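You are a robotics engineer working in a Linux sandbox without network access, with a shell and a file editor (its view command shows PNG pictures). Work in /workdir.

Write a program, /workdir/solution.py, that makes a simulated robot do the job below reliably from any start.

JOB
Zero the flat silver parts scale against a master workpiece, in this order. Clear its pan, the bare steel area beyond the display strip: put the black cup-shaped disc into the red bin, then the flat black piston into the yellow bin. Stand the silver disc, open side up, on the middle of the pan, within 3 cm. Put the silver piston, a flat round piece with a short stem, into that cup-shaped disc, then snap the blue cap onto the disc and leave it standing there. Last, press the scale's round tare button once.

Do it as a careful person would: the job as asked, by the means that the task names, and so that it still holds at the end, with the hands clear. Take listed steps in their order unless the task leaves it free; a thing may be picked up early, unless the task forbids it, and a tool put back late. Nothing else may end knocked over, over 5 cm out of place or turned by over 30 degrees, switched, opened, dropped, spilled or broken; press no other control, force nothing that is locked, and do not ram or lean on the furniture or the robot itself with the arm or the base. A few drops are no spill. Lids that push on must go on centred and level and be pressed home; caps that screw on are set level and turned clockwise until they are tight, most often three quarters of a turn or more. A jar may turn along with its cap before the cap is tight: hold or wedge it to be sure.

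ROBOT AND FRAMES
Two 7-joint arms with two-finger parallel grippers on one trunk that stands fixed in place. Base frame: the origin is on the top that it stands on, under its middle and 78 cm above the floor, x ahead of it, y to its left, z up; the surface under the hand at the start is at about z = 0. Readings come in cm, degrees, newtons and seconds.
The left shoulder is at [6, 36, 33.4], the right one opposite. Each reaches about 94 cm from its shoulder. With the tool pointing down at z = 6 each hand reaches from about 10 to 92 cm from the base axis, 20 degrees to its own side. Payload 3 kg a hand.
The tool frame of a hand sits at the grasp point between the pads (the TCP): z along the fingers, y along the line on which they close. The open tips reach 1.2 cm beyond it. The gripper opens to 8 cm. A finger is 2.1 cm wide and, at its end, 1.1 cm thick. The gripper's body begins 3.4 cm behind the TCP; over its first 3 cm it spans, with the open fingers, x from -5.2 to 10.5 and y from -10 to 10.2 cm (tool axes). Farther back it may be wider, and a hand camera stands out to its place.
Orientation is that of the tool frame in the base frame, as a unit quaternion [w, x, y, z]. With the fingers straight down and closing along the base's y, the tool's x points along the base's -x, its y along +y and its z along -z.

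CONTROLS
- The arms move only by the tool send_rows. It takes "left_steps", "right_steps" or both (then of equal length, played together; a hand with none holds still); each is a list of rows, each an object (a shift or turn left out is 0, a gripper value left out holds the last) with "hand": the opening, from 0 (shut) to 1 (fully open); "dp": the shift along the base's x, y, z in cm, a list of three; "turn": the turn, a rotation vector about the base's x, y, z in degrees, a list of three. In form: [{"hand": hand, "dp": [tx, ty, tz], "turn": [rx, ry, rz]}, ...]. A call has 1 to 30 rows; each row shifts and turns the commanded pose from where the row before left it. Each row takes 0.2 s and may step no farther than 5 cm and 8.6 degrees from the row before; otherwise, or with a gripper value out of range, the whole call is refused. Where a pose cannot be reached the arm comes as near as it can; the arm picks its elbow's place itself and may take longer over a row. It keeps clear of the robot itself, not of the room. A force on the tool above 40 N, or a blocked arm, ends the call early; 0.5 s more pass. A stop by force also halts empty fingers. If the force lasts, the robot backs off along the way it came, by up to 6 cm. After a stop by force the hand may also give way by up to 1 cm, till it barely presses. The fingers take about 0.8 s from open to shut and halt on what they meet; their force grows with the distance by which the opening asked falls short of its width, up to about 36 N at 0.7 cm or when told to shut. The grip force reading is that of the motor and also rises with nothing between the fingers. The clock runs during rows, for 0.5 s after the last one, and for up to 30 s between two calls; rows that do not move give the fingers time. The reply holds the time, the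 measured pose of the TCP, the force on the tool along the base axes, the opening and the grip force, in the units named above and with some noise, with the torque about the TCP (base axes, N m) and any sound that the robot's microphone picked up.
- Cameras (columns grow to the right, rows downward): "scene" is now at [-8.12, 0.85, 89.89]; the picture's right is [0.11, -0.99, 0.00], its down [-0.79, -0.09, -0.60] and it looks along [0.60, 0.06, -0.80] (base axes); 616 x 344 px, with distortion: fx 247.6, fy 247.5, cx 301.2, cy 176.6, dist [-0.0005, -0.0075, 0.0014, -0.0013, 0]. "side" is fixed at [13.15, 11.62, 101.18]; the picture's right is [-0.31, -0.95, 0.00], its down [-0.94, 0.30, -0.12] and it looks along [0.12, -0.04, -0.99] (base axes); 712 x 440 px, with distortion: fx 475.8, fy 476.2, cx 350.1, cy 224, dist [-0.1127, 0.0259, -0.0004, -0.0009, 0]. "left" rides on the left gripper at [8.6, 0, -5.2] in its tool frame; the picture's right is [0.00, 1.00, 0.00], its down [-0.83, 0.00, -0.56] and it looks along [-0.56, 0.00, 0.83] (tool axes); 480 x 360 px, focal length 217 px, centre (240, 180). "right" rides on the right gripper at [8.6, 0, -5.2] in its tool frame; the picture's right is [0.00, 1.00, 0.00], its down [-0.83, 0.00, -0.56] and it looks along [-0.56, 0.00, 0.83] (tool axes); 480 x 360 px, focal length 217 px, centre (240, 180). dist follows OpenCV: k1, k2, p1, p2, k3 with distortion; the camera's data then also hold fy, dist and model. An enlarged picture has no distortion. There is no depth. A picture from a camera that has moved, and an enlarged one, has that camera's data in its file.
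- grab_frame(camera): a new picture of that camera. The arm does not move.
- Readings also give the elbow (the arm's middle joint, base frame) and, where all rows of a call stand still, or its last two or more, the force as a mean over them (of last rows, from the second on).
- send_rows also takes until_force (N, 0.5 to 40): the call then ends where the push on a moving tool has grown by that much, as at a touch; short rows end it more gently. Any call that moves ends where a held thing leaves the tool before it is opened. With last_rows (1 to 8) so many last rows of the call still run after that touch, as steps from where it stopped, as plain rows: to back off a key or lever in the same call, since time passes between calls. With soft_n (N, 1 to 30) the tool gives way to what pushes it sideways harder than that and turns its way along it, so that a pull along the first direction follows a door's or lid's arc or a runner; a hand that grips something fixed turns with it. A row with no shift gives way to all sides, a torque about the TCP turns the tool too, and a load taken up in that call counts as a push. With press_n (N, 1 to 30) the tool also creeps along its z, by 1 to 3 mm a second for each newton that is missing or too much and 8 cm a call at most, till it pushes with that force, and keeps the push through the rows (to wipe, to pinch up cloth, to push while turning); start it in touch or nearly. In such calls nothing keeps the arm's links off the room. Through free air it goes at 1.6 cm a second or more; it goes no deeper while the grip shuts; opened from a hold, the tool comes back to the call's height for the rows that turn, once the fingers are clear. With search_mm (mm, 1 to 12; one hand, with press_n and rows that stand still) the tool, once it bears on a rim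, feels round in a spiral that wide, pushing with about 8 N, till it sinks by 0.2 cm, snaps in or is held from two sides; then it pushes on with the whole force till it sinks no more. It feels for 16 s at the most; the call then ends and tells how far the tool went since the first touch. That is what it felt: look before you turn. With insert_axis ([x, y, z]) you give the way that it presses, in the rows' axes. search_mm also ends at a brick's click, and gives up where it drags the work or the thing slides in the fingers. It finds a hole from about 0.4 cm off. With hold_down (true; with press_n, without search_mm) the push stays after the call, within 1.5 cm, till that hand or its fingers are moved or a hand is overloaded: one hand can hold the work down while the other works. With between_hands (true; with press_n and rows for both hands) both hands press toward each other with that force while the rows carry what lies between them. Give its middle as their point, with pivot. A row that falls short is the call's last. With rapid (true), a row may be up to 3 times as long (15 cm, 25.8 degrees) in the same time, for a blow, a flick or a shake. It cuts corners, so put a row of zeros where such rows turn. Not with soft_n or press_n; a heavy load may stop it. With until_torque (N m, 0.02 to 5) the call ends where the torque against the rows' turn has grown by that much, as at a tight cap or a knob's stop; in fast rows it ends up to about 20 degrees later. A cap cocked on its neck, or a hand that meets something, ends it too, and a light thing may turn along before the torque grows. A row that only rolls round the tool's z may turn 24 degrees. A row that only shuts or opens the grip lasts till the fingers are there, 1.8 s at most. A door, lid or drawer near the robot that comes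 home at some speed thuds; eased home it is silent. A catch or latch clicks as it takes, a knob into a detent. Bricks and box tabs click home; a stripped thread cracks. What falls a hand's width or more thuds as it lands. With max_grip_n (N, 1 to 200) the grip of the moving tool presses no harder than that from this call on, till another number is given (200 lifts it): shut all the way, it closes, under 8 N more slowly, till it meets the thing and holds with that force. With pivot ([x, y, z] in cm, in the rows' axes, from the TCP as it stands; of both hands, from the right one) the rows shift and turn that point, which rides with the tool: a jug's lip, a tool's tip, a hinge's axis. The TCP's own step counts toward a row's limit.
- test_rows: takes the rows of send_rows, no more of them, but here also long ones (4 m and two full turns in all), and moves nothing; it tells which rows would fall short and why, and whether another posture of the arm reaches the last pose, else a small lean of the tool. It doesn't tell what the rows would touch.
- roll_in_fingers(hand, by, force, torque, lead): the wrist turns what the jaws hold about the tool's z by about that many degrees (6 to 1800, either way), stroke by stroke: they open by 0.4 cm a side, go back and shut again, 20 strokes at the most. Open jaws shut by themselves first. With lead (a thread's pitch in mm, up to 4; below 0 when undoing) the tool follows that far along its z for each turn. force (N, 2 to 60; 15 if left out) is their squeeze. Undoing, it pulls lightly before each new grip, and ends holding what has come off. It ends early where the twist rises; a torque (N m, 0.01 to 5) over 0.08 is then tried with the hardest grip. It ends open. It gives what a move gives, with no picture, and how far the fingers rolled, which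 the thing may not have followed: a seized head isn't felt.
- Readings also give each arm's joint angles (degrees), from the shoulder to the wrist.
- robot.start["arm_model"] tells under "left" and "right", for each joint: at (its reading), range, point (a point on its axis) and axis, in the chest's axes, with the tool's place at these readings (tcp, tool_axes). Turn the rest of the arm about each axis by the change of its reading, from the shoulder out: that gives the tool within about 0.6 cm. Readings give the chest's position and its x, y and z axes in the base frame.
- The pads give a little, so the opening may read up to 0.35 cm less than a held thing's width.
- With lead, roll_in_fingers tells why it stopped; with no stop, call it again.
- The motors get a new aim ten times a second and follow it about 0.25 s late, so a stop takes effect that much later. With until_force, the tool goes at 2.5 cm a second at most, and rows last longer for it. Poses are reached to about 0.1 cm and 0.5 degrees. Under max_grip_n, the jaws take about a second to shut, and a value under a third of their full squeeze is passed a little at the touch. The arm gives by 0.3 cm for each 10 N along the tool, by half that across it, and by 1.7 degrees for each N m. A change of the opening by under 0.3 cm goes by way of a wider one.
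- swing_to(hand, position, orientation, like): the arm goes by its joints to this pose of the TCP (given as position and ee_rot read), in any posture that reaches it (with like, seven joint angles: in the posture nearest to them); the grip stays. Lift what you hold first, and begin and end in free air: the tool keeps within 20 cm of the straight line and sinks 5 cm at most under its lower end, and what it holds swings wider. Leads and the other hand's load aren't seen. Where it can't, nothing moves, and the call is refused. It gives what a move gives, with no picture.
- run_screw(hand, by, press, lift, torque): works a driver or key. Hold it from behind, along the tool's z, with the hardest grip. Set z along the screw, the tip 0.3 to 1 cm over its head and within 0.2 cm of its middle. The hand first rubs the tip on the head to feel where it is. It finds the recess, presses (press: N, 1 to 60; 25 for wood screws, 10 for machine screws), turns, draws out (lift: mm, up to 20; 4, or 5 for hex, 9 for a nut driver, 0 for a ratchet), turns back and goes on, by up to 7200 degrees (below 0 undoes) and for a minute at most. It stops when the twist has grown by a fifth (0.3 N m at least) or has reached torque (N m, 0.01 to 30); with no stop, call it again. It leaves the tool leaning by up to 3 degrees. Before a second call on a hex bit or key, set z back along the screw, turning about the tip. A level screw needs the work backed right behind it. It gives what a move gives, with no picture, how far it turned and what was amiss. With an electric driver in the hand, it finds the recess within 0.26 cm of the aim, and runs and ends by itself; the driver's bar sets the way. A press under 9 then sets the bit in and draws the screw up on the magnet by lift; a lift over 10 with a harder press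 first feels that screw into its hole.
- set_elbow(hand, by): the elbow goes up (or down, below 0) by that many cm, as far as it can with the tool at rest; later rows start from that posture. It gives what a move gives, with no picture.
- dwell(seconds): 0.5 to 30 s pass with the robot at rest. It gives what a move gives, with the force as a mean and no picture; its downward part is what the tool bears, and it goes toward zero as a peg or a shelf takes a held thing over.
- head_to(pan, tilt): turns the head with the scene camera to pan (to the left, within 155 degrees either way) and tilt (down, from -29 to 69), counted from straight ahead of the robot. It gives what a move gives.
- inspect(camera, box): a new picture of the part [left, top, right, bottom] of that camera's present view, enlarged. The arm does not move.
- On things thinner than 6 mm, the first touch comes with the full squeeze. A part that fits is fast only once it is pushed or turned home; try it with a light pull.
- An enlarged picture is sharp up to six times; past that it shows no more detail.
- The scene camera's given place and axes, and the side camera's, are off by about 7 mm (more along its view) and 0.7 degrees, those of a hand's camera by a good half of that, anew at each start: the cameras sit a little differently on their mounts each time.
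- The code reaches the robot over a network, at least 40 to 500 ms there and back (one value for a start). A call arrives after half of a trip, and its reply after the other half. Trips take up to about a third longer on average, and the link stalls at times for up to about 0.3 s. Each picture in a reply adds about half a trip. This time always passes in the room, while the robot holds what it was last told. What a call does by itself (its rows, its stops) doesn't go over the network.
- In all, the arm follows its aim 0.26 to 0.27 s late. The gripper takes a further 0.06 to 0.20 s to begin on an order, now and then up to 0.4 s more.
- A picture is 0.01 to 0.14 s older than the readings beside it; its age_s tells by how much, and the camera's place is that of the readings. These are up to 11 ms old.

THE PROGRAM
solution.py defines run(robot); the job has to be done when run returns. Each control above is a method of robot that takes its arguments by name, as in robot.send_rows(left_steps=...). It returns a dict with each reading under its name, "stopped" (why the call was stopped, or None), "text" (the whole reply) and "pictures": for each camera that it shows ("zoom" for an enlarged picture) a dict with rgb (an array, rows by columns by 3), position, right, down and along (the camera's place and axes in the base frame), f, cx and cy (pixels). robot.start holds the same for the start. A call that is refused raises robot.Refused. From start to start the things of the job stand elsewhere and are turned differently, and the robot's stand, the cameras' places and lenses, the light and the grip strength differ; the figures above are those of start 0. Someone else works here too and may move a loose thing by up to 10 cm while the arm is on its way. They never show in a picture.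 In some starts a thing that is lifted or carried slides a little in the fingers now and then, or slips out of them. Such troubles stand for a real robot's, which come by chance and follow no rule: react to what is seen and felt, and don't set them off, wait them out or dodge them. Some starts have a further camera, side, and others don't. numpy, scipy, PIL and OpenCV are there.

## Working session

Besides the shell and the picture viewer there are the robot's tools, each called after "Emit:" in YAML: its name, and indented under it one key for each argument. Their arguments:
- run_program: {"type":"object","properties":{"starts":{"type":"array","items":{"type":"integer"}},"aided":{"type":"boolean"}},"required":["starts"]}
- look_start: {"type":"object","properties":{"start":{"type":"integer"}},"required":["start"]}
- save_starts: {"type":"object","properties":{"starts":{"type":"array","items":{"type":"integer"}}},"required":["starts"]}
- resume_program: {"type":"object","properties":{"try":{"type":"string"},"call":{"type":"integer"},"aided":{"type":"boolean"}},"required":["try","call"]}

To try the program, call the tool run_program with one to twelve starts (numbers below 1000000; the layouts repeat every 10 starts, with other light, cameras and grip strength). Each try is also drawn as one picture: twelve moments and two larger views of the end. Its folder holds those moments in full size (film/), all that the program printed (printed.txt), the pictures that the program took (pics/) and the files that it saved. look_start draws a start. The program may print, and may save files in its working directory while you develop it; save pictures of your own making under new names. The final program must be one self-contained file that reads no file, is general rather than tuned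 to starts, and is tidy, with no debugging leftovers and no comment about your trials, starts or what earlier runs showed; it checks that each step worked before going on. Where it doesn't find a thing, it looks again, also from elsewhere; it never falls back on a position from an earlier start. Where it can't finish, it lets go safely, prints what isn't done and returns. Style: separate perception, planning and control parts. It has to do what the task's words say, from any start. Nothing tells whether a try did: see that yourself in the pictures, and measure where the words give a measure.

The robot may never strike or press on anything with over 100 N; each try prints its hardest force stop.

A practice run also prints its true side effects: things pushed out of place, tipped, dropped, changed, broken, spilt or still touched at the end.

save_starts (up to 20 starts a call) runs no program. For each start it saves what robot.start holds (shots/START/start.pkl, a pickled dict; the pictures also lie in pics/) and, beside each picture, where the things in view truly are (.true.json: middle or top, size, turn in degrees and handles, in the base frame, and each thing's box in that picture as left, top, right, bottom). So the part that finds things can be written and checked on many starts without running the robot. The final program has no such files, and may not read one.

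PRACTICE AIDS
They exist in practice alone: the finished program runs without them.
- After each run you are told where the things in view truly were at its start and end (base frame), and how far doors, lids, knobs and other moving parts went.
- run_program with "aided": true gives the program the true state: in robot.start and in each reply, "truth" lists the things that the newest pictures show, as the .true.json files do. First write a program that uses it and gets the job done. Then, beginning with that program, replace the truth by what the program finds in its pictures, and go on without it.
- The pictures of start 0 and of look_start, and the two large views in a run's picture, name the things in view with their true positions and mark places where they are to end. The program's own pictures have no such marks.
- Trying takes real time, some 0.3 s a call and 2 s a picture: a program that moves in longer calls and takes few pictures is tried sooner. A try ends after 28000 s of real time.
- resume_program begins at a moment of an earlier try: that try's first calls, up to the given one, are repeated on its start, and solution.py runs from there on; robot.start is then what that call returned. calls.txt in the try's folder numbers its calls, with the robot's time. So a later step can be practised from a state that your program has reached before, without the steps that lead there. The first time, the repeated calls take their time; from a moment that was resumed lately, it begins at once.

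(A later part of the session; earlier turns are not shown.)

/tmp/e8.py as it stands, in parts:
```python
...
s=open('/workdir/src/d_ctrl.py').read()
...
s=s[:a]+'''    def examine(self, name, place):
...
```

Emit:
run_program:
  starts: [111,112,113,114,115,116,117,118,119,120,121,122]

```text
start 111: the program ran to its end; ended at 398 s after 203 calls; force stops 0; side effects: none; picture: runs/052_start111/film.png
truly, at the start (base frame, cm): disc middle [26.0, -6.3, 2.9], turned 133.0 degrees; rejects bin middle [30.3, 30.7, 2.5], turned 11.0 degrees; piston middle [30.8, 4.4, 2.6], turned 67.0 degrees; pistons bin middle [35.9, -24.0, 2.5], turned -4.0 degrees; disc middle [24.5, 16.5, 1.3], turned -167.0 degrees; parts scale pan top [28.3, -0.5, 1.8], turned -90.0 degrees; piston middle [39.4, 4.1, 0.8], turned -43.0 degrees; parts scale tare button middle [20.3, -5.7, 1.9], slid to -0.0 (shut 0.0, open 0.2); disc middle [51.4, 16.1, 16.1], turned 0.0 degrees; pallet plate middle [54.5, 9.8, 13.0], turned 0.0 degrees; cap middle [37.0, -12.5, 0.4], turned 0.0 degrees; emergency stop middle [44.0, 44.9, 8.1], slid to 0.0 (shut 0.0, open 0.8); conveyor stop button middle [38.2, 44.9, 6.0], slid to -0.0 (shut 0.0, open 0.4); conveyor start button middle [38.2, 48.8, 6.0], slid to -0.0 (shut 0.0, open 0.4); parts scale middle [26.5, -0.5, 0.9], turned -90.0 degrees; belt speed dial middle [39.1, 53.5, 6.4], turned to 0.0 degrees (shut -45.0, open 45.0)
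truly, at the end (base frame, cm): disc middle [29.9, 31.0, 1.4], turned 155.0 degrees; rejects bin middle [30.3, 30.7, 2.5], turned 12.0 degrees; piston middle [35.9, -23.9, 1.1], turned 57.0 degrees; pistons bin middle [35.9, -24.0, 2.5], turned -4.0 degrees; disc middle [28.5, -1.1, 3.1], turned -162.0 degrees; parts scale pan top [28.3, -0.5, 1.8], turned -90.0 degrees; piston middle [28.5, -1.1, 3.1], turned -42.0 degrees; parts scale tare button middle [20.3, -5.7, 1.9], slid to -0.0 (shut 0.0, open 0.2); pallet gate middle [42.1, 70.0, 13.5], slid to 0.0 (shut 0.0, open 2.4); belt speed dial middle [39.1, 53.5, 6.4], turned to 0.0 degrees (shut -45.0, open 45.0); destination switch middle [39.3, 60.3, 6.4], turned to -45.0 degrees (shut -45.0, open 45.0); conveyor start button middle [38.2, 48.8, 6.0], slid to -0.0 (shut 0.0, open 0.4); main switch middle [44.6, 60.3, 6.4], turned to 90.0 degrees (shut 0.0, open 90.0); emergency stop middle [44.0, 44.9, 8.1], slid to 0.0 (shut 0.0, open 0.8); conveyor stop button middle [38.2, 44.9, 6.0], slid to -0.0 (shut 0.0, open 0.4); disc tray middle [21.5, 60.0, 0.8], turned 0.0 degrees
truly, parts that move: parts scale tare button slides from 0 (shut) to 2 (open) mm: -0 at the start, -0 to -0 on the way, -0 at the end; emergency stop slides from 0 (shut) to 8 (open) mm: 0 at the start, 0 to 0 on the way, 0 at the end; conveyor stop button slides from 0 (shut) to 4 (open) mm: -0 at the start, -0 to -0 on the way, -0 at the end; conveyor start button slides from 0 (shut) to 4 (open) mm: -0 at the start, -0 to -0 on the way, -0 at the end; belt speed dial turns from -45 (shut) to 45 (open) degrees: 0 at the start, 0 to 0 on the way, 0 at the end; pallet gate slides from 0 (shut) to 24 (open) mm: 0 at the start, 0 to 0 on the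 way, 0 at the end; destination switch turns from -45 (shut) to 45 (open) degrees: -45 at the start, -45 to -45 on the way, -45 at the end; main switch turns from 0 (shut) to 90 (open) degrees: 90 at the start, 90 to 90 on the way, 90 at the end
Setback: the black disc slipped out of the fingers.
Done.

start 112: the program ran to its end; ended at 360 s after 199 calls; force stops 0; side effects: none; picture: runs/052_start112/film.png
truly, at the start (base frame, cm): disc middle [26.4, -9.1, 2.9], turned 82.0 degrees; rejects bin middle [28.5, 18.9, 2.5], turned -75.0 degrees; piston middle [24.3, -2.6, 2.6], turned -93.0 degrees; pistons bin middle [39.5, -29.2, 2.5], turned 172.0 degrees; disc middle [15.5, 9.5, 1.3], turned 166.0 degrees; parts scale pan top [23.3, -4.8, 1.8], turned -90.0 degrees; piston middle [35.5, -1.4, 0.8], turned -10.0 degrees; parts scale tare button middle [15.3, -10.0, 1.9], slid to -0.0 (shut 0.0, open 0.2); disc middle [46.4, 11.1, 16.1], turned 0.0 degrees; pallet plate middle [49.5, 4.8, 13.0], turned 0.0 degrees; cap middle [32.0, -16.8, 0.4], turned 0.0 degrees
truly, at the end (base frame, cm): disc middle [28.3, 18.0, 1.4], turned 52.0 degrees; rejects bin middle [28.5, 18.9, 2.5], turned -75.0 degrees; piston middle [41.8, -29.6, 1.1], turned -104.0 degrees; pistons bin middle [39.5, -29.2, 2.5], turned 172.0 degrees; disc middle [23.5, -4.8, 3.1], turned 159.0 degrees; parts scale pan top [23.3, -4.8, 1.8], turned -90.0 degrees; piston middle [23.5, -4.8, 3.1], turned 39.0 degrees; parts scale tare button middle [15.3, -10.0, 1.9], slid to -0.0 (shut 0.0, open 0.2); pallet gate middle [37.1, 65.0, 13.5], slid to 0.0 (shut 0.0, open 2.4); press lever middle [33.5, 90.5, 32.0], turned to -0.0 degrees (shut 0.0, open 90.0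); destination switch middle [34.3, 55.3, 6.4], turned to -45.0 degrees (shut -45.0, open 45.0); main switch middle [39.6, 55.3, 6.4], turned to 90.0 degrees (shut 0.0, open 90.0); belt speed dial middle [34.1, 48.5, 6.4], turned to 0.0 degrees (shut -45.0, open 45.0); emergency stop middle [39.0, 39.9, 8.1], slid to 0.0 (shut 0.0, open 0.8); conveyor start button middle [33.2, 43.8, 6.0], slid to -0.0 (shut 0.0, open 0.4); conveyor stop button middle [33.2, 39.9, 6.0], slid to -0.0 (shut 0.0, open 0.4)
truly, parts that move: parts scale tare button slides from 0 (shut) to 2 (open) mm: -0 at the start, -0 to -0 on the way, -0 at the end; pallet gate slides from 0 (shut) to 24 (open) mm: 0 at the start, 0 to 0 on the way, 0 at the end; press lever turns from 0 (shut) to 90 (open) degrees: -0 at the start, -0 to -0 on the way, -0 at the end; destination switch turns from -45 (shut) to 45 (open) degrees: -45 at the start, -45 to -45 on the way, -45 at the end; main switch turns from 0 (shut) to 90 (open) degrees: 90 at the start, 90 to 90 on the way, 90 at the end; belt speed dial turns from -45 (shut) to 45 (open) degrees: 0 at the start, 0 to 0 on the way, 0 at the end; emergency stop slides from 0 (shut) to 8 (open) mm: 0 at the start, 0 to 0 on the way, 0 at the end; conveyor start button slides from 0 (shut) to 4 (open) mm: -0 at the start, -0 to -0 on the way, -0 at the end
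Done.

start 113: the program ran to its end; ended at 329 s after 191 calls; force stops 0; side effects: none; picture: runs/052_start113/film.png
truly, at the start (base frame, cm): disc middle [25.1, 2.6, 2.9], turned -81.0 degrees; rejects bin middle [26.4, 27.0, 2.5], turned -171.0 degrees; piston middle [23.5, 10.1, 2.6], turned 99.0 degrees; pistons bin middle [40.6, -28.5, 2.5], turned 78.0 degrees; disc middle [17.5, 17.0, 1.3], turned 0.0 degrees; parts scale pan top [20.8, 6.1, 1.8], turned -90.0 degrees; piston middle [36.9, 4.2, 0.8], turned -70.0 degrees; parts scale tare button middle [12.8, 0.9, 1.9], slid to -0.0 (shut 0.0, open 0.2); emergency stop middle [39.0, 44.9, 8.1], slid to 0.0 (shut 0.0, open 0.8); conveyor stop button middle [33.2, 44.9, 6.0], slid to -0.0 (shut 0.0, open 0.4); disc middle [46.4, 16.1, 16.1], turned 0.0 degrees; conveyor start button middle [33.2, 48.8, 6.0], slid to -0.0 (shut 0.0, open 0.4); belt speed dial middle [34.1, 53.5, 6.4], turned to 0.0 degrees (shut -45.0, open 45.0); main switch middle [39.6, 60.3, 6.4], turned to 90.0 degrees (shut 0.0, open 90.0); destination switch middle [34.3, 60.3, 6.4], turned to -45.0 degrees (shut -45.0, open 45.0); pallet plate middle [49.5, 9.8, 13.0], turned 0.0 degrees
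truly, at the end (base frame, cm): disc middle [26.4, 27.2, 1.4], turned -72.0 degrees; rejects bin middle [26.4, 27.0, 2.5], turned -171.0 degrees; piston middle [41.1, -26.3, 1.1], turned 49.0 degrees; pistons bin middle [40.6, -28.5, 2.5], turned 77.0 degrees; disc middle [20.3, 6.5, 3.1], turned 1.0 degrees; parts scale pan top [20.8, 6.1, 1.8], turned -90.0 degrees; piston middle [20.3, 6.6, 3.1], turned -59.0 degrees; parts scale tare button middle [12.8, 0.9, 1.9], slid to -0.0 (shut 0.0, open 0.2); pallet gate middle [37.1, 70.0, 13.5], slid to 0.0 (shut 0.0, open 2.4); destination switch middle [34.3, 60.3, 6.4], turned to -45.0 degrees (shut -45.0, open 45.0); belt speed dial middle [34.1, 53.5, 6.4], turned to 0.0 degrees (shut -45.0, open 45.0); main switch middle [39.6, 60.3, 6.4], turned to 90.0 degrees (shut 0.0, open 90.0); emergency stop middle [39.0, 44.9, 8.1], slid to 0.0 (shut 0.0, open 0.8); conveyor start button middle [33.2, 48.8, 6.0], slid to -0.0 (shut 0.0, open 0.4); conveyor stop button middle [33.2, 44.9, 6.0], slid to -0.0 (shut 0.0, open 0.4); press lever middle [33.5, 95.5, 32.0], turned to -0.0 degrees (shut 0.0, open 90.0)
truly, parts that move: parts scale tare button slides from 0 (shut) to 2 (open) mm: -0 at the start, -0 to -0 on the way, -0 at the end; emergency stop slides from 0 (shut) to 8 (open) mm: 0 at the start, 0 to 0 on the way, 0 at the end; conveyor stop button slides from 0 (shut) to 4 (open) mm: -0 at the start, -0 to -0 on the way, -0 at the end; conveyor start button slides from 0 (shut) to 4 (open) mm: -0 at the start, -0 to -0 on the way, -0 at the end; belt speed dial turns from -45 (shut) to 45 (open) degrees: 0 at the start, 0 to 0 on the way, 0 at the end; main switch turns from 0 (shut) to 90 (open) degrees: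 90 at the start, 90 to 90 on the way, 90 at the end; destination switch turns from -45 (shut) to 45 (open) degrees: -45 at the start, -45 to -45 on the way, -45 at the end; pallet gate slides from 0 (shut) to 24 (open) mm: 0 at the start, 0 to 0 on the way, 0 at the end
Setback: the black disc was not where it had been seen.
Done.

start 114: the program ran to its end; ended at 322 s after 213 calls; force stops 0; side effects: none; picture: runs/052_start114/film.png
truly, at the start (base frame, cm): disc middle [21.8, 0.5, 2.9], turned -160.0 degrees; rejects bin middle [32.3, 23.0, 2.5], turned -165.0 degrees; piston middle [18.1, 7.2, 2.6], turned 32.0 degrees; pistons bin middle [38.4, -29.0, 2.5], turned -23.0 degrees; disc middle [16.5, 18.2, 1.3], turned -55.0 degrees; parts scale pan top [23.3, 5.5, 1.8], turned -90.0 degrees; piston middle [35.9, 7.1, 0.8], turned -166.0 degrees; parts scale tare button middle [15.3, 0.3, 1.9], slid to -0.0 (shut 0.0, open 0.2); emergency stop middle [39.0, 39.9, 8.1], slid to 0.0 (shut 0.0, open 0.8); pallet plate middle [49.5, 4.8, 13.0], turned 0.0 degrees; main switch middle [39.6, 55.3, 6.4], turned to 90.0 degrees (shut 0.0, open 90.0); belt speed dial middle [34.1, 48.5, 6.4], turned to 0.0 degrees (shut -45.0, open 45.0); conveyor start button middle [33.2, 43.8, 6.0], slid to -0.0 (shut 0.0, open 0.4); conveyor stop button middle [33.2, 39.9, 6.0], slid to -0.0 (shut 0.0, open 0.4); disc middle [46.4, 11.1, 16.1], turned 0.0 degrees; destination switch middle [34.3, 55.3, 6.4], turned to -45.0 degrees (shut -45.0, open 45.0)
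truly, at the end (base frame, cm): disc middle [32.5, 22.6, 1.4], turned -150.0 degrees; rejects bin middle [32.3, 23.0, 2.5], turned -165.0 degrees; piston middle [38.6, -28.2, 1.1], turned 9.0 degrees; pistons bin middle [38.4, -29.0, 2.5], turned -23.0 degrees; disc middle [22.8, 6.0, 3.1], turned -67.0 degrees; parts scale pan top [23.3, 5.5, 1.8], turned -90.0 degrees; piston middle [22.8, 6.0, 3.1], turned -131.0 degrees; parts scale tare button middle [15.3, 0.3, 1.9], slid to -0.0 (shut 0.0, open 0.2); pallet gate middle [37.1, 65.0, 13.5], slid to 0.0 (shut 0.0, open 2.4); destination switch middle [34.3, 55.3, 6.4], turned to -45.0 degrees (shut -45.0, open 45.0); main switch middle [39.6, 55.3, 6.4], turned to 90.0 degrees (shut 0.0, open 90.0); belt speed dial middle [34.1, 48.5, 6.4], turned to 0.0 degrees (shut -45.0, open 45.0); emergency stop middle [39.0, 39.9, 8.1], slid to 0.0 (shut 0.0, open 0.8); conveyor start button middle [33.2, 43.8, 6.0], slid to -0.0 (shut 0.0, open 0.4); conveyor stop button middle [33.2, 39.9, 6.0], slid to -0.0 (shut 0.0, open 0.4); disc tray middle [16.5, 55.0, 0.8], turned 0.0 degrees
truly, parts that move: parts scale tare button slides from 0 (shut) to 2 (open) mm: -0 at the start, -0 to -0 on the way, -0 at the end; emergency stop slides from 0 (shut) to 8 (open) mm: 0 at the start, 0 to 0 on the way, 0 at the end; main switch turns from 0 (shut) to 90 (open) degrees: 90 at the start, 90 to 90 on the way, 90 at the end; belt speed dial turns from -45 (shut) to 45 (open) degrees: 0 at the start, 0 to 0 on the way, 0 at the end; conveyor start button slides from 0 (shut) to 4 (open) mm: -0 at the start, -0 to -0 on the way, -0 at the end; conveyor stop button slides from 0 (shut) to 4 (open) mm: -0 at the start, -0 to -0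 on the way, -0 at the end; destination switch turns from -45 (shut) to 45 (open) degrees: -45 at the start, -45 to -45 on the way, -45 at the end; pallet gate slides from 0 (shut) to 24 (open) mm: 0 at the start, 0 to 0 on the way, 0 at the end
Done.

start 115: the program ran to its end; ended at 389 s after 207 calls; force stops 0; side effects: none; picture: runs/052_start115/film.png
truly, at the start (base frame, cm): disc middle [31.8, -8.2, 2.9], turned 38.0 degrees; rejects bin middle [29.0, 24.2, 2.5], turned -152.0 degrees; piston middle [26.2, 0.4, 2.6], turned -75.0 degrees; pistons bin middle [37.3, -34.8, 2.5], turned -7.0 degrees; disc middle [13.9, 10.1, 1.3], turned 53.0 degrees; parts scale pan top [28.3, -2.8, 1.8], turned -90.0 degrees; piston middle [39.3, 8.5, 0.8], turned 19.0 degrees; parts scale tare button middle [20.3, -8.0, 1.9], slid to -0.0 (shut 0.0, open 0.2); disc middle [51.4, 11.1, 16.1], turned 0.0 degrees; pallet plate middle [54.5, 4.8, 13.0], turned 0.0 degrees; emergency stop middle [44.0, 39.9, 8.1], slid to 0.0 (shut 0.0, open 0.8); cap middle [37.0, -14.9, 0.4], turned 0.0 degrees; conveyor stop button middle [38.2, 39.9, 6.0], slid to -0.0 (shut 0.0, open 0.4); conveyor start button middle [38.2, 43.8, 6.0], slid to -0.0 (shut 0.0, open 0.4); belt speed dial middle [39.1, 48.5, 6.4], turned to 0.0 degrees (shut -45.0, open 45.0); main switch middle [44.6, 55.3, 6.4], turned to 90.0 degrees (shut 0.0, open 90.0)
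truly, at the end (base frame, cm): disc middle [28.8, 24.4, 1.4], turned 108.0 degrees; rejects bin middle [29.0, 24.2, 2.5], turned -152.0 degrees; piston middle [36.6, -34.5, 1.1], turned -85.0 degrees; pistons bin middle [37.3, -34.8, 2.5], turned -7.0 degrees; disc middle [28.6, -3.3, 3.1], turned 58.0 degrees; parts scale pan top [28.3, -2.8, 1.8], turned -90.0 degrees; piston middle [28.5, -3.2, 3.1], turned 27.0 degrees; parts scale tare button middle [20.3, -8.0, 1.9], slid to -0.0 (shut 0.0, open 0.2); pallet gate middle [42.1, 65.0, 13.5], slid to 0.0 (shut 0.0, open 2.4); press lever middle [38.5, 90.5, 32.0], turned to -0.0 degrees (shut 0.0, open 90.0); destination switch middle [39.3, 55.3, 6.4], turned to -45.0 degrees (shut -45.0, open 45.0); belt speed dial middle [39.1, 48.5, 6.4], turned to 0.0 degrees (shut -45.0, open 45.0); main switch middle [44.6, 55.3, 6.4], turned to 90.0 degrees (shut 0.0, open 90.0); conveyor start button middle [38.2, 43.8, 6.0], slid to -0.0 (shut 0.0, open 0.4); emergency stop middle [44.0, 39.9, 8.1], slid to 0.0 (shut 0.0, open 0.8); conveyor stop button middle [38.2, 39.9, 6.0], slid to -0.0 (shut 0.0, open 0.4)
truly, parts that move: parts scale tare button slides from 0 (shut) to 2 (open) mm: -0 at the start, -0 to -0 on the way, -0 at the end; emergency stop slides from 0 (shut) to 8 (open) mm: 0 at the start, 0 to 0 on the way, 0 at the end; conveyor stop button slides from 0 (shut) to 4 (open) mm: -0 at the start, -0 to -0 on the way, -0 at the end; conveyor start button slides from 0 (shut) to 4 (open) mm: -0 at the start, -0 to -0 on the way, -0 at the end; belt speed dial turns from -45 (shut) to 45 (open) degrees: 0 at the start, 0 to 0 on the way, 0 at the end; main switch turns from 0 (shut) to 90 (open) degrees: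 90 at the start, 90 to 90 on the way, 90 at the end; pallet gate slides from 0 (shut) to 24 (open) mm: 0 at the start, 0 to 0 on the way, 0 at the end; destination switch turns from -45 (shut) to 45 (open) degrees: -45 at the start, -45 to -45 on the way, -45 at the end
Done.

start 116: the program ran to its end; ended at 311 s after 176 calls; force stops 0; side effects: none; picture: runs/052_start116/film.png
truly, at the start (base frame, cm): disc middle [26.9, 1.2, 2.9], turned -35.0 degrees; rejects bin middle [38.2, 29.2, 2.5], turned -23.0 degrees; piston middle [35.4, 6.0, 2.6], turned 106.0 degrees; pistons bin middle [41.5, -18.4, 2.5], turned 107.0 degrees; disc middle [19.7, 17.7, 1.3], turned -88.0 degrees; parts scale pan top [31.8, 6.1, 1.8], turned -90.0 degrees; piston middle [40.5, 10.0, 0.8], turned 0.0 degrees; parts scale tare button middle [23.8, 0.9, 1.9], slid to -0.0 (shut 0.0, open 0.2); emergency stop middle [39.0, 44.9, 8.1], slid to 0.0 (shut 0.0, open 0.8); conveyor stop button middle [33.2, 44.9, 6.0], slid to -0.0 (shut 0.0, open 0.4); disc middle [46.4, 16.1, 16.1], turned 0.0 degrees; conveyor start button middle [33.2, 48.8, 6.0], slid to -0.0 (shut 0.0, open 0.4); belt speed dial middle [34.1, 53.5, 6.4], turned to 0.0 degrees (shut -45.0, open 45.0); main switch middle [39.6, 60.3, 6.4], turned to 90.0 degrees (shut 0.0, open 90.0); pallet plate middle [49.5, 9.8, 13.0], turned 0.0 degrees; destination switch middle [34.3, 60.3, 6.4], turned to -45.0 degrees (shut -45.0, open 45.0)
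truly, at the end (base frame, cm): disc middle [37.7, 29.2, 1.4], turned -115.0 degrees; rejects bin middle [38.2, 29.2, 2.5], turned -23.0 degrees; piston middle [41.4, -17.9, 1.1], turned 107.0 degrees; pistons bin middle [41.5, -18.4, 2.5], turned 107.0 degrees; disc middle [32.0, 5.8, 3.1], turned -79.0 degrees; parts scale pan top [31.8, 6.1, 1.8], turned -90.0 degrees; piston middle [32.0, 5.8, 3.1], turned 0.0 degrees; parts scale tare button middle [23.8, 0.9, 1.9], slid to -0.0 (shut 0.0, open 0.2); pallet gate middle [37.1, 70.0, 13.5], slid to 0.0 (shut 0.0, open 2.4); destination switch middle [34.3, 60.3, 6.4], turned to -45.0 degrees (shut -45.0, open 45.0); belt speed dial middle [34.1, 53.5, 6.4], turned to 0.0 degrees (shut -45.0, open 45.0); main switch middle [39.6, 60.3, 6.4], turned to 90.0 degrees (shut 0.0, open 90.0); emergency stop middle [39.0, 44.9, 8.1], slid to 0.0 (shut 0.0, open 0.8); conveyor start button middle [33.2, 48.8, 6.0], slid to -0.0 (shut 0.0, open 0.4); conveyor stop button middle [33.2, 44.9, 6.0], slid to -0.0 (shut 0.0, open 0.4)
truly, parts that move: parts scale tare button slides from 0 (shut) to 2 (open) mm: -0 at the start, -0 to -0 on the way, -0 at the end; emergency stop slides from 0 (shut) to 8 (open) mm: 0 at the start, 0 to 0 on the way, 0 at the end; conveyor stop button slides from 0 (shut) to 4 (open) mm: -0 at the start, -0 to -0 on the way, -0 at the end; conveyor start button slides from 0 (shut) to 4 (open) mm: -0 at the start, -0 to -0 on the way, -0 at the end; belt speed dial turns from -45 (shut) to 45 (open) degrees: 0 at the start, 0 to 0 on the way, 0 at the end; main switch turns from 0 (shut) to 90 (open) degrees: 90 at the start, 90 to 90 on the way, 90 at the end; destination switch turns from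 -45 (shut) to 45 (open) degrees: -45 at the start, -45 to -45 on the way, -45 at the end; pallet gate slides from 0 (shut) to 24 (open) mm: 0 at the start, 0 to 0 on the way, 0 at the end
Done.

start 117: the program ran to its end; ended at 306 s after 171 calls; force stops 0; side effects: none; picture: runs/052_start117/film.png
truly, at the start (base frame, cm): disc middle [40.8, 1.3, 2.9], turned -11.0 degrees; rejects bin middle [38.3, 28.0, 2.5], turned 21.0 degrees; piston middle [37.0, 6.8, 2.6], turned -168.0 degrees; pistons bin middle [47.9, -24.4, 2.5], turned 166.0 degrees; disc middle [34.9, 14.4, 1.3], turned 76.0 degrees; parts scale pan top [36.7, 1.1, 1.8], turned -90.0 degrees; piston middle [47.3, 9.6, 0.8], turned 2.0 degrees; parts scale tare button middle [28.7, -4.1, 1.9], slid to -0.0 (shut 0.0, open 0.2); pallet plate middle [59.5, 4.8, 13.0], turned 0.0 degrees; disc middle [56.4, 11.1, 16.1], turned 0.0 degrees; emergency stop middle [49.0, 39.9, 8.1], slid to 0.0 (shut 0.0, open 0.8); conveyor stop button middle [43.2, 39.9, 6.0], slid to -0.0 (shut 0.0, open 0.4); cap middle [45.4, -11.0, 0.4], turned 0.0 degrees; conveyor start button middle [43.2, 43.8, 6.0], slid to -0.0 (shut 0.0, open 0.4); belt speed dial middle [44.1, 48.5, 6.4], turned to 0.0 degrees (shut -45.0, open 45.0); main switch middle [49.6, 55.3, 6.4], turned to 90.0 degrees (shut 0.0, open 90.0)
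truly, at the end (base frame, cm): disc middle [38.1, 27.7, 1.4], turned 14.0 degrees; rejects bin middle [38.3, 28.0, 2.5], turned 21.0 degrees; piston middle [47.5, -24.0, 1.1], turned -169.0 degrees; pistons bin middle [47.9, -24.4, 2.5], turned 166.0 degrees; disc middle [37.0, 0.8, 3.1], turned 79.0 degrees; parts scale pan top [36.7, 1.1, 1.8], turned -90.0 degrees; piston middle [37.0, 0.8, 3.1], turned 4.0 degrees; parts scale tare button middle [28.7, -4.1, 1.9], slid to -0.0 (shut 0.0, open 0.2); pallet gate middle [47.1, 65.0, 13.5], slid to 0.0 (shut 0.0, open 2.4); destination switch middle [44.3, 55.3, 6.4], turned to -45.0 degrees (shut -45.0, open 45.0); belt speed dial middle [44.1, 48.5, 6.4], turned to 0.0 degrees (shut -45.0, open 45.0); main switch middle [49.6, 55.3, 6.4], turned to 90.0 degrees (shut 0.0, open 90.0); conveyor start button middle [43.2, 43.8, 6.0], slid to -0.0 (shut 0.0, open 0.4); emergency stop middle [49.0, 39.9, 8.1], slid to 0.0 (shut 0.0, open 0.8); conveyor stop button middle [43.2, 39.9, 6.0], slid to -0.0 (shut 0.0, open 0.4); disc tray middle [26.5, 55.0, 0.8], turned 0.0 degrees
truly, parts that move: parts scale tare button slides from 0 (shut) to 2 (open) mm: -0 at the start, -0 to -0 on the way, -0 at the end; emergency stop slides from 0 (shut) to 8 (open) mm: 0 at the start, 0 to 0 on the way, 0 at the end; conveyor stop button slides from 0 (shut) to 4 (open) mm: -0 at the start, -0 to -0 on the way, -0 at the end; conveyor start button slides from 0 (shut) to 4 (open) mm: -0 at the start, -0 to -0 on the way, -0 at the end; belt speed dial turns from -45 (shut) to 45 (open) degrees: 0 at the start, 0 to 0 on the way, 0 at the end; main switch turns from 0 (shut) to 90 (open) degrees: 90 at the start, 90 to 90 on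 the way, 90 at the end; pallet gate slides from 0 (shut) to 24 (open) mm: 0 at the start, 0 to 0 on the way, 0 at the end; destination switch turns from -45 (shut) to 45 (open) degrees: -45 at the start, -45 to -45 on the way, -45 at the end
Setback: the black disc slipped out of the fingers.
Done.

start 118: the program ran to its end; ended at 433 s after 289 calls; force stops 0; side effects: none; picture: runs/052_start118/film.png
truly, at the start (base frame, cm): disc middle [22.1, -13.1, 2.9], turned 97.0 degrees; rejects bin middle [23.7, 18.7, 2.5], turned -157.0 degrees; piston middle [23.3, -4.4, 2.6], turned 0.0 degrees; pistons bin middle [27.2, -35.9, 2.5], turned -140.0 degrees; disc middle [14.9, 6.4, 1.3], turned 97.0 degrees; parts scale pan top [23.3, -7.9, 1.8], turned -90.0 degrees; piston middle [39.8, 0.6, 0.8], turned 28.0 degrees; parts scale tare button middle [15.3, -13.1, 1.9], slid to -0.0 (shut 0.0, open 0.2); disc middle [46.4, 11.1, 16.1], turned 0.0 degrees; pallet plate middle [49.5, 4.8, 13.0], turned 0.0 degrees; emergency stop middle [39.0, 39.9, 8.1], slid to 0.0 (shut 0.0, open 0.8); cap middle [32.0, -20.0, 0.4], turned 0.0 degrees
truly, at the end (base frame, cm): disc middle [23.3, 19.2, 1.4], turned 144.0 degrees; rejects bin middle [23.7, 18.7, 2.5], turned -157.0 degrees; piston middle [28.7, -34.7, 1.1], turned -25.0 degrees; pistons bin middle [27.2, -35.9, 2.5], turned -140.0 degrees; disc middle [23.5, -7.5, 3.1], turned 90.0 degrees; parts scale pan top [23.3, -7.9, 1.8], turned -90.0 degrees; piston middle [23.5, -7.5, 3.1], turned 29.0 degrees; parts scale tare button middle [15.3, -13.1, 1.9], slid to -0.0 (shut 0.0, open 0.2); pallet gate middle [37.1, 65.0, 13.5], slid to 0.0 (shut 0.0, open 2.4); destination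 switch middle [34.3, 55.3, 6.4], turned to -45.0 degrees (shut -45.0, open 45.0); main switch middle [39.6, 55.3, 6.4], turned to 90.0 degrees (shut 0.0, open 90.0); belt speed dial middle [34.1, 48.5, 6.4], turned to 0.0 degrees (shut -45.0, open 45.0); emergency stop middle [39.0, 39.9, 8.1], slid to 0.0 (shut 0.0, open 0.8); conveyor start button middle [33.2, 43.8, 6.0], slid to -0.0 (shut 0.0, open 0.4); conveyor stop button middle [33.2, 39.9, 6.0], slid to -0.0 (shut 0.0, open 0.4); measure button middle [23.6, 76.0, 2.7], slid to -0.0 (shut 0.0, open 0.4)
truly, parts that move: parts scale tare button slides from 0 (shut) to 2 (open) mm: -0 at the start, -0 to -0 on the way, -0 at the end; emergency stop slides from 0 (shut) to 8 (open) mm: 0 at the start, 0 to 0 on the way, 0 at the end; pallet gate slides from 0 (shut) to 24 (open) mm: 0 at the start, 0 to 0 on the way, 0 at the end; destination switch turns from -45 (shut) to 45 (open) degrees: -45 at the start, -45 to -45 on the way, -45 at the end; main switch turns from 0 (shut) to 90 (open) degrees: 90 at the start, 90 to 90 on the way, 90 at the end; belt speed dial turns from -45 (shut) to 45 (open) degrees: 0 at the start, 0 to 0 on the way, 0 at the end; conveyor start button slides from 0 (shut) to 4 (open) mm: -0 at the start, -0 to -0 on the way, -0 at the end; conveyor stop button slides from 0 (shut) to 4 (open) mm: -0 at the start, -0 to -0 on the way, -0 at the end
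Setback: the black disc slipped out of the fingers.
Setback: the silver disc slipped out of the fingers.
Done.

start 119: the program ran to its end; ended at 407 s after 201 calls; force stops 0; side effects: none; picture: runs/052_start119/film.png
truly, at the start (base frame, cm): disc middle [30.7, -10.6, 2.9], turned 72.0 degrees; rejects bin middle [32.4, 23.5, 2.5], turned 101.0 degrees; piston middle [29.7, -3.0, 2.6], turned 47.0 degrees; pistons bin middle [37.8, -38.9, 2.5], turned -180.0 degrees; disc middle [29.2, 9.7, 1.3], turned -141.0 degrees; parts scale pan top [28.3, -7.9, 1.8], turned -90.0 degrees; piston middle [44.6, 0.3, 0.8], turned -21.0 degrees; parts scale tare button middle [20.3, -13.1, 1.9], slid to -0.0 (shut 0.0, open 0.2); disc middle [51.4, 6.1, 16.1], turned 0.0 degrees; pallet plate middle [54.5, -0.2, 13.0], turned 0.0 degrees; cap middle [37.0, -19.9, 0.4], turned 0.0 degrees; emergency stop middle [44.0, 34.9, 8.1], slid to 0.0 (shut 0.0, open 0.8); conveyor stop button middle [38.2, 34.9, 6.0], slid to -0.0 (shut 0.0, open 0.4)
truly, at the end (base frame, cm): disc middle [32.7, 22.7, 1.4], turned 51.0 degrees; rejects bin middle [32.4, 23.5, 2.5], turned 101.0 degrees; piston middle [40.9, -38.6, 1.1], turned 6.0 degrees; pistons bin middle [37.8, -38.9, 2.5], turned -179.0 degrees; disc middle [29.1, -8.4, 3.1], turned -141.0 degrees; parts scale pan top [28.3, -7.9, 1.8], turned -90.0 degrees; piston middle [29.1, -8.4, 3.1], turned -59.0 degrees; parts scale tare button middle [20.3, -13.1, 1.9], slid to -0.0 (shut 0.0, open 0.2); pallet gate middle [42.1, 60.0, 13.5], slid to 0.0 (shut 0.0, open 2.4); destination switch middle [39.3, 50.3, 6.4], turned to -45.0 degrees (shut -45.0, open 45.0); main switch middle [44.6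, 50.3, 6.4], turned to 90.0 degrees (shut 0.0, open 90.0); belt speed dial middle [39.1, 43.5, 6.4], turned to 0.0 degrees (shut -45.0, open 45.0); conveyor start button middle [38.2, 38.8, 6.0], slid to -0.0 (shut 0.0, open 0.4); emergency stop middle [44.0, 34.9, 8.1], slid to 0.0 (shut 0.0, open 0.8); measure button middle [28.6, 71.0, 2.7], slid to -0.0 (shut 0.0, open 0.4); conveyor stop button middle [38.2, 34.9, 6.0], slid to -0.0 (shut 0.0, open 0.4)
truly, parts that move: parts scale tare button slides from 0 (shut) to 2 (open) mm: -0 at the start, -0 to -0 on the way, -0 at the end; emergency stop slides from 0 (shut) to 8 (open) mm: 0 at the start, 0 to 0 on the way, 0 at the end; conveyor stop button slides from 0 (shut) to 4 (open) mm: -0 at the start, -0 to -0 on the way, -0 at the end; pallet gate slides from 0 (shut) to 24 (open) mm: 0 at the start, 0 to 0 on the way, 0 at the end; destination switch turns from -45 (shut) to 45 (open) degrees: -45 at the start, -45 to -45 on the way, -45 at the end; main switch turns from 0 (shut) to 90 (open) degrees: 90 at the start, 90 to 90 on the way, 90 at the end; belt speed dial turns from -45 (shut) to 45 (open) degrees: 0 at the start, 0 to 0 on the way, 0 at the end; conveyor start button slides from 0 (shut) to 4 (open) mm: -0 at the start, -0 to -0 on the way, -0 at the end
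Done.

start 120: the program ran to its end; ended at 327 s after 191 calls; force stops 0; side effects: none; picture: runs/052_start120/film.png
truly, at the start (base frame, cm): disc middle [30.8, 6.7, 2.9], turned -151.0 degrees; rejects bin middle [39.5, 31.0, 2.5], turned -84.0 degrees; piston middle [36.3, 13.3, 2.6], turned -117.0 degrees; pistons bin middle [49.5, -13.6, 2.5], turned 88.0 degrees; disc middle [25.3, 22.3, 1.3], turned 169.0 degrees; parts scale pan top [33.3, 10.2, 1.8], turned -90.0 degrees; piston middle [48.0, 10.4, 0.8], turned -123.0 degrees; parts scale tare button middle [25.3, 5.0, 1.9], slid to -0.0 (shut 0.0, open 0.2); emergency stop middle [49.0, 44.9, 8.1], slid to 0.0 (shut 0.0, open 0.8); pallet plate middle [59.5, 9.8, 13.0], turned 0.0 degrees; disc middle [56.4, 16.1, 16.1], turned 0.0 degrees; conveyor stop button middle [43.2, 44.9, 6.0], slid to -0.0 (shut 0.0, open 0.4); conveyor start button middle [43.2, 48.8, 6.0], slid to -0.0 (shut 0.0, open 0.4); belt speed dial middle [44.1, 53.5, 6.4], turned to 0.0 degrees (shut -45.0, open 45.0); main switch middle [49.6, 60.3, 6.4], turned to 90.0 degrees (shut 0.0, open 90.0); destination switch middle [44.3, 60.3, 6.4], turned to -45.0 degrees (shut -45.0, open 45.0)
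truly, at the end (base frame, cm): disc middle [39.6, 32.1, 1.4], turned 169.0 degrees; rejects bin middle [39.5, 31.0, 2.5], turned -84.0 degrees; piston middle [49.3, -13.7, 1.1], turned -137.0 degrees; pistons bin middle [49.5, -13.6, 2.5], turned 88.0 degrees; disc middle [33.6, 10.7, 3.1], turned 169.0 degrees; parts scale pan top [33.3, 10.2, 1.8], turned -90.0 degrees; piston middle [33.6, 10.7, 3.1], turned -123.0 degrees; parts scale tare button middle [25.3, 5.0, 1.9], slid to -0.0 (shut 0.0, open 0.2); pallet gate middle [47.1, 70.0, 13.5], slid to 0.0 (shut 0.0, open 2.4); belt speed dial middle [44.1, 53.5, 6.4], turned to 0.0 degrees (shut -45.0, open 45.0); destination switch middle [44.3, 60.3, 6.4], turned to -45.0 degrees (shut -45.0, open 45.0); conveyor start button middle [43.2, 48.8, 6.0], slid to -0.0 (shut 0.0, open 0.4); main switch middle [49.6, 60.3, 6.4], turned to 90.0 degrees (shut 0.0, open 90.0); emergency stop middle [49.0, 44.9, 8.1], slid to 0.0 (shut 0.0, open 0.8); conveyor stop button middle [43.2, 44.9, 6.0], slid to -0.0 (shut 0.0, open 0.4); press lever middle [43.5, 95.5, 32.0], turned to -0.0 degrees (shut 0.0, open 90.0)
truly, parts that move: parts scale tare button slides from 0 (shut) to 2 (open) mm: -0 at the start, -0 to -0 on the way, -0 at the end; emergency stop slides from 0 (shut) to 8 (open) mm: 0 at the start, 0 to 0 on the way, 0 at the end; conveyor stop button slides from 0 (shut) to 4 (open) mm: -0 at the start, -0 to -0 on the way, -0 at the end; conveyor start button slides from 0 (shut) to 4 (open) mm: -0 at the start, -0 to -0 on the way, -0 at the end; belt speed dial turns from -45 (shut) to 45 (open) degrees: 0 at the start, 0 to 0 on the way, 0 at the end; main switch turns from 0 (shut) to 90 (open) degrees: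 90 at the start, 90 to 90 on the way, 90 at the end; destination switch turns from -45 (shut) to 45 (open) degrees: -45 at the start, -45 to -45 on the way, -45 at the end; pallet gate slides from 0 (shut) to 24 (open) mm: 0 at the start, 0 to 0 on the way, 0 at the end
Setback: the black disc was not where it had been seen.
Done.

start 121: the program ran to its end; ended at 390 s after 214 calls; force stops 0; side effects: none; picture: runs/052_start121/film.png
truly, at the start (base frame, cm): disc middle [26.0, -6.3, 2.9], turned 133.0 degrees; rejects bin middle [30.3, 30.7, 2.5], turned 11.0 degrees; piston middle [30.8, 4.4, 2.6], turned 67.0 degrees; pistons bin middle [35.9, -24.0, 2.5], turned -4.0 degrees; disc middle [24.5, 16.5, 1.3], turned -167.0 degrees; parts scale pan top [28.3, -0.5, 1.8], turned -90.0 degrees; piston middle [39.4, 4.1, 0.8], turned -43.0 degrees; parts scale tare button middle [20.3, -5.7, 1.9], slid to -0.0 (shut 0.0, open 0.2); disc middle [51.4, 16.1, 16.1], turned 0.0 degrees; pallet plate middle [54.5, 9.8, 13.0], turned 0.0 degrees; emergency stop middle [44.0, 44.9, 8.1], slid to 0.0 (shut 0.0, open 0.8); conveyor stop button middle [38.2, 44.9, 6.0], slid to -0.0 (shut 0.0, open 0.4); conveyor start button middle [38.2, 48.8, 6.0], slid to -0.0 (shut 0.0, open 0.4); belt speed dial middle [39.1, 53.5, 6.4], turned to 0.0 degrees (shut -45.0, open 45.0); cap middle [37.0, -12.5, 0.4], turned 0.0 degrees; main switch middle [44.6, 60.3, 6.4], turned to 90.0 degrees (shut 0.0, open 90.0)
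truly, at the end (base frame, cm): disc middle [30.4, 29.7, 1.4], turned 155.0 degrees; rejects bin middle [30.3, 30.7, 2.5], turned 11.0 degrees; piston middle [30.0, -29.7, 1.1], turned 43.0 degrees; pistons bin middle [30.1, -29.4, 2.5], turned -5.0 degrees; disc middle [28.6, -0.8, 3.1], turned -164.0 degrees; parts scale pan top [28.3, -0.5, 1.8], turned -90.0 degrees; piston middle [28.6, -0.8, 3.1], turned -42.0 degrees; parts scale tare button middle [20.3, -5.7, 1.9], slid to -0.0 (shut 0.0, open 0.2); pallet gate middle [42.1, 70.0, 13.5], slid to 0.0 (shut 0.0, open 2.4); belt speed dial middle [39.1, 53.5, 6.4], turned to 0.0 degrees (shut -45.0, open 45.0); destination switch middle [39.3, 60.3, 6.4], turned to -45.0 degrees (shut -45.0, open 45.0); conveyor start button middle [38.2, 48.8, 6.0], slid to -0.0 (shut 0.0, open 0.4); main switch middle [44.6, 60.3, 6.4], turned to 90.0 degrees (shut 0.0, open 90.0); emergency stop middle [44.0, 44.9, 8.1], slid to 0.0 (shut 0.0, open 0.8); conveyor stop button middle [38.2, 44.9, 6.0], slid to -0.0 (shut 0.0, open 0.4); press lever middle [38.5, 95.5, 32.0], turned to -0.0 degrees (shut 0.0, open 90.0)
truly, parts that move: parts scale tare button slides from 0 (shut) to 2 (open) mm: -0 at the start, -0 to -0 on the way, -0 at the end; emergency stop slides from 0 (shut) to 8 (open) mm: 0 at the start, 0 to 0 on the way, 0 at the end; conveyor stop button slides from 0 (shut) to 4 (open) mm: -0 at the start, -0 to -0 on the way, -0 at the end; conveyor start button slides from 0 (shut) to 4 (open) mm: -0 at the start, -0 to -0 on the way, -0 at the end; belt speed dial turns from -45 (shut) to 45 (open) degrees: 0 at the start, 0 to 0 on the way, 0 at the end; main switch turns from 0 (shut) to 90 (open) degrees: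 90 at the start, 90 to 90 on the way, 90 at the end; pallet gate slides from 0 (shut) to 24 (open) mm: 0 at the start, 0 to 0 on the way, 0 at the end; destination switch turns from -45 (shut) to 45 (open) degrees: -45 at the start, -45 to -45 on the way, -45 at the end
Done.

start 122: the program ran to its end; ended at 462 s after 252 calls; force stops 0; side effects: none; picture: runs/052_start122/film.png
truly, at the start (base frame, cm): disc middle [26.4, -9.1, 2.9], turned 82.0 degrees; rejects bin middle [28.5, 18.9, 2.5], turned -75.0 degrees; piston middle [24.3, -2.6, 2.6], turned -93.0 degrees; pistons bin middle [39.5, -29.2, 2.5], turned 172.0 degrees; disc middle [15.5, 9.5, 1.3], turned 166.0 degrees; parts scale pan top [23.3, -4.8, 1.8], turned -90.0 degrees; piston middle [35.5, -1.4, 0.8], turned -10.0 degrees; parts scale tare button middle [15.3, -10.0, 1.9], slid to -0.0 (shut 0.0, open 0.2); disc middle [46.4, 11.1, 16.1], turned 0.0 degrees; pallet plate middle [49.5, 4.8, 13.0], turned 0.0 degrees; emergency stop middle [39.0, 39.9, 8.1], slid to 0.0 (shut 0.0, open 0.8); conveyor stop button middle [33.2, 39.9, 6.0], slid to -0.0 (shut 0.0, open 0.4); cap middle [32.0, -16.8, 0.4], turned 0.0 degrees
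truly, at the end (base frame, cm): disc middle [29.3, 19.2, 1.4], turned 63.0 degrees; rejects bin middle [28.5, 18.9, 2.5], turned -75.0 degrees; piston middle [41.7, -29.8, 1.1], turned -104.0 degrees; pistons bin middle [39.5, -29.2, 2.5], turned 172.0 degrees; disc middle [23.4, -4.3, 3.1], turned 165.0 degrees; parts scale pan top [23.3, -4.8, 1.8], turned -90.0 degrees; piston middle [23.4, -4.3, 3.1], turned 30.0 degrees; parts scale tare button middle [15.3, -10.0, 1.9], slid to -0.0 (shut 0.0, open 0.2); pallet gate middle [37.1, 65.0, 13.5], slid to 0.0 (shut 0.0, open 2.4); destination switch middle [34.3, 55.3, 6.4], turned to -45.0 degrees (shut -45.0, open 45.0); main switch middle [39.6, 55.3, 6.4], turned to 90.0 degrees (shut 0.0, open 90.0); belt speed dial middle [34.1, 48.5, 6.4], turned to 0.0 degrees (shut -45.0, open 45.0); emergency stop middle [39.0, 39.9, 8.1], slid to 0.0 (shut 0.0, open 0.8); conveyor start button middle [33.2, 43.8, 6.0], slid to -0.0 (shut 0.0, open 0.4); conveyor stop button middle [33.2, 39.9, 6.0], slid to -0.0 (shut 0.0, open 0.4); measure button middle [23.6, 76.0, 2.7], slid to -0.0 (shut 0.0, open 0.4)
truly, parts that move: parts scale tare button slides from 0 (shut) to 2 (open) mm: -0 at the start, -0 to -0 on the way, -0 at the end; emergency stop slides from 0 (shut) to 8 (open) mm: 0 at the start, 0 to 0 on the way, 0 at the end; conveyor stop button slides from 0 (shut) to 4 (open) mm: -0 at the start, -0 to -0 on the way, -0 at the end; pallet gate slides from 0 (shut) to 24 (open) mm: 0 at the start, 0 to 0 on the way, 0 at the end; destination switch turns from -45 (shut) to 45 (open) degrees: -45 at the start, -45 to -45 on the way, -45 at the end; main switch turns from 0 (shut) to 90 (open) degrees: 90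 at the start, 90 to 90 on the way, 90 at the end; belt speed dial turns from -45 (shut) to 45 (open) degrees: 0 at the start, 0 to 0 on the way, 0 at the end; conveyor start button slides from 0 (shut) to 4 (open) mm: -0 at the start, -0 to -0 on the way, -0 at the end
Done.
```

```bash
cd /workdir; for d in runs/049_* runs/052_*; do echo $(basename $d) $(grep -hE "^(entry|poked|pressed|seated|UNWIND|no way|gone)" $d/log.txt | sed -E 's/entry (silver|blue) //; s/stopped in row [0-9]+/STOP/; s/\[[^]]*\] \[[^]]*\] \[.heard: /[/; s/no way.*/NOWAY/; s/seated \[[^]]*\]/seated/' | tr '\n' '|'); done | cut -c1-230
python - <<'E'
import glob,os
from PIL import Image, ImageDraw
runs=sorted(glob.glob('/workdir/runs/049_*')+glob.glob('/workdir/runs/052_*'),key=lambda s:int(s.split('start')[1]))
W,H=160,120
im=Image.new('RGB',(W*8,H*6))
for i,r in enumerate(runs):
    z=sorted(glob.glob(r+'/pics/*zoom*.png')); h=sorted(f for f in glob.glob(r+'/pics/*.png') if 'zoom' not in f)
    for j,f in enumerate((h[-1],z[-1])):
        p=Image.open(f).convert('RGB').resize((W,H)); ImageDraw.Draw(p).text((2,2),r.split('start')[1],fill='yellow')
        im.paste(p,((2*i+j)%8*W,(2*i+j)//8*H))
im.save('/workdir/dev/ends_052.png')
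E
```

```text
049_start100 piston -20 [ 0.56 -0.1 -0.54] None|seated 0.57|cap -10 [ 0. 0.45 -0.33] None|pressed 16 [snap']|
049_start101 piston -20 [ 0.47 0.14 -0.65] None|seated 0.68|cap 10 [-0.03 -0.49 -0.3 ] STOP |pressed 16 [snap']|
049_start102 piston -20 [ 0.28 0.37 -0.56] None|seated 0.56|cap -10 [ 0.09 -0.58 -0.28] STOP |pressed 16 [snap']|
049_start103 piston -20 [ 0.45 0.02 -0.68] None|seated 0.57|cap -10 [ 0.22 0.4 -0.35] None|pressed 16 [snap']|
049_start104 piston -20 [ 0.54 0.07 -0.54] None|seated 0.56|cap -10 [-0.12 0.52 -0.34] STOP |pressed 16 [snap']|
049_start105 piston -20 [ 0.53 0.04 -0.55] None|seated 0.57|cap 10 [-0.09 -0.37 -0.38] None|pressed 16 [snap']|
049_start106 piston -20 [ 0.39 -0.08 -0.62] None|seated 0.58|cap -10 [ 0.14 0.51 -0.19] STOP |pressed 16 [snap']|
049_start107 piston -20 [ 0.29 0.07 -0.15] STOP |piston -20 [ 0.41 -0.02 -0.08] STOP |piston 20 [-0.46 -0.06 -0.59] None|seated 0.54|cap 10 [-0.1 -0.34 -0.3 ] None|pressed 16 [snap']|
049_start108 NOWAY|NOWAY|piston -20 [ 0.51 -0.18 -0.63] None|seated 0.57|cap 10 [-0.15 0.59 -0.22] STOP |pressed 16 [snap']|
049_start109 piston -20 [ 0.47 -0.33 -0.52] None|seated 0.65|cap -10 [ 0.57 0.02 -0.38] STOP |pressed 16 [snap']|
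049_start110 piston -20 [ 0.5 -0.01 -0.59] None|seated 0.7|cap -10 [-0.18 0.36 -0.41] STOP |pressed 16 [snap']|
049_start99 piston -20 [ 0.42 -0.28 -0.66] None|seated 0.62|cap -10 [ 0.51 0.07 -0.39] None|pressed 16 [snap']|
052_start111 piston -20 [ 0.48 0.03 -0.7 ] STOP |seated 0.63|cap 10 [-0.19 -0.46 -0.28] STOP |pressed 16 [snap']|
052_start112 piston -20 [ 0.2 0.37 -0.52] None|seated 0.59|cap -10 [ 0.13 -0.44 -0.4 ] STOP |pressed 16 [snap']|
052_start113 piston 20 [-0.5 -0.02 -0.49] None|seated 0.58|cap -10 [ 0.05 0.51 -0.36] STOP |pressed 16 [snap']|
052_start114 NOWAY|piston 20 [-0.54 -0.02 -0.63] None|seated 0.67|cap -10 [-0.1 0.5 -0.34] STOP |pressed 16 [snap']|
052_start115 piston -20 [ 0.52 0.06 -0.58] None|seated 0.64|cap 10 [-0.24 -0.49 -0.21] STOP |pressed 16 [snap']|
052_start116 piston -20 [ 0.5 -0.01 -0.65] None|seated 0.54|cap 10 [-0.39 -0.27 -0.29] STOP |pressed 16 [snap']|
052_start117 piston -20 [ 0.54 0.01 -0.51] None|seated 0.67|cap 10 [-0.28 -0.47 -0.21] STOP |pressed 16 [snap']|
052_start118 NOWAY|NOWAY|NOWAY|piston -20 [ 0.47 -0.02 -0.65] None|seated 0.54|cap 10 [-0.25 0.29 -0.31] STOP |pressed 16 [snap']|
052_start119 piston -20 [ 0.32 -0.18 -0.58] None|seated 0.67|cap -10 [ 0.59 0.02 -0.34] None|pressed 16 [snap']|
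052_start120 piston -20 [ 0.43 -0.01 -0.54] None|seated 0.54|cap -10 [-0.21 0.39 -0.34] STOP |pressed 16 [snap']|
052_start121 gone ['yellow bin']|piston -20 [ 0.37 0.21 -0.61] None|seated 0.64|cap 10 [-0.05 -0.45 -0.3 ] STOP |pressed 16 [snap']|
052_start122 piston -20 [ 0.19 0.48 -0.06] STOP |piston -20 [ 0.35 0.28 -0.1 ] STOP |piston -20 [ 0.34 0.35 -0.04] STOP |piston -20 [ 0.19 0.4 -0.1 ] STOP |piston -20 [ 0.2 0.29 -0.13] STOP |piston -20 [ 0.44 0.48 -0.48] None|seat
```

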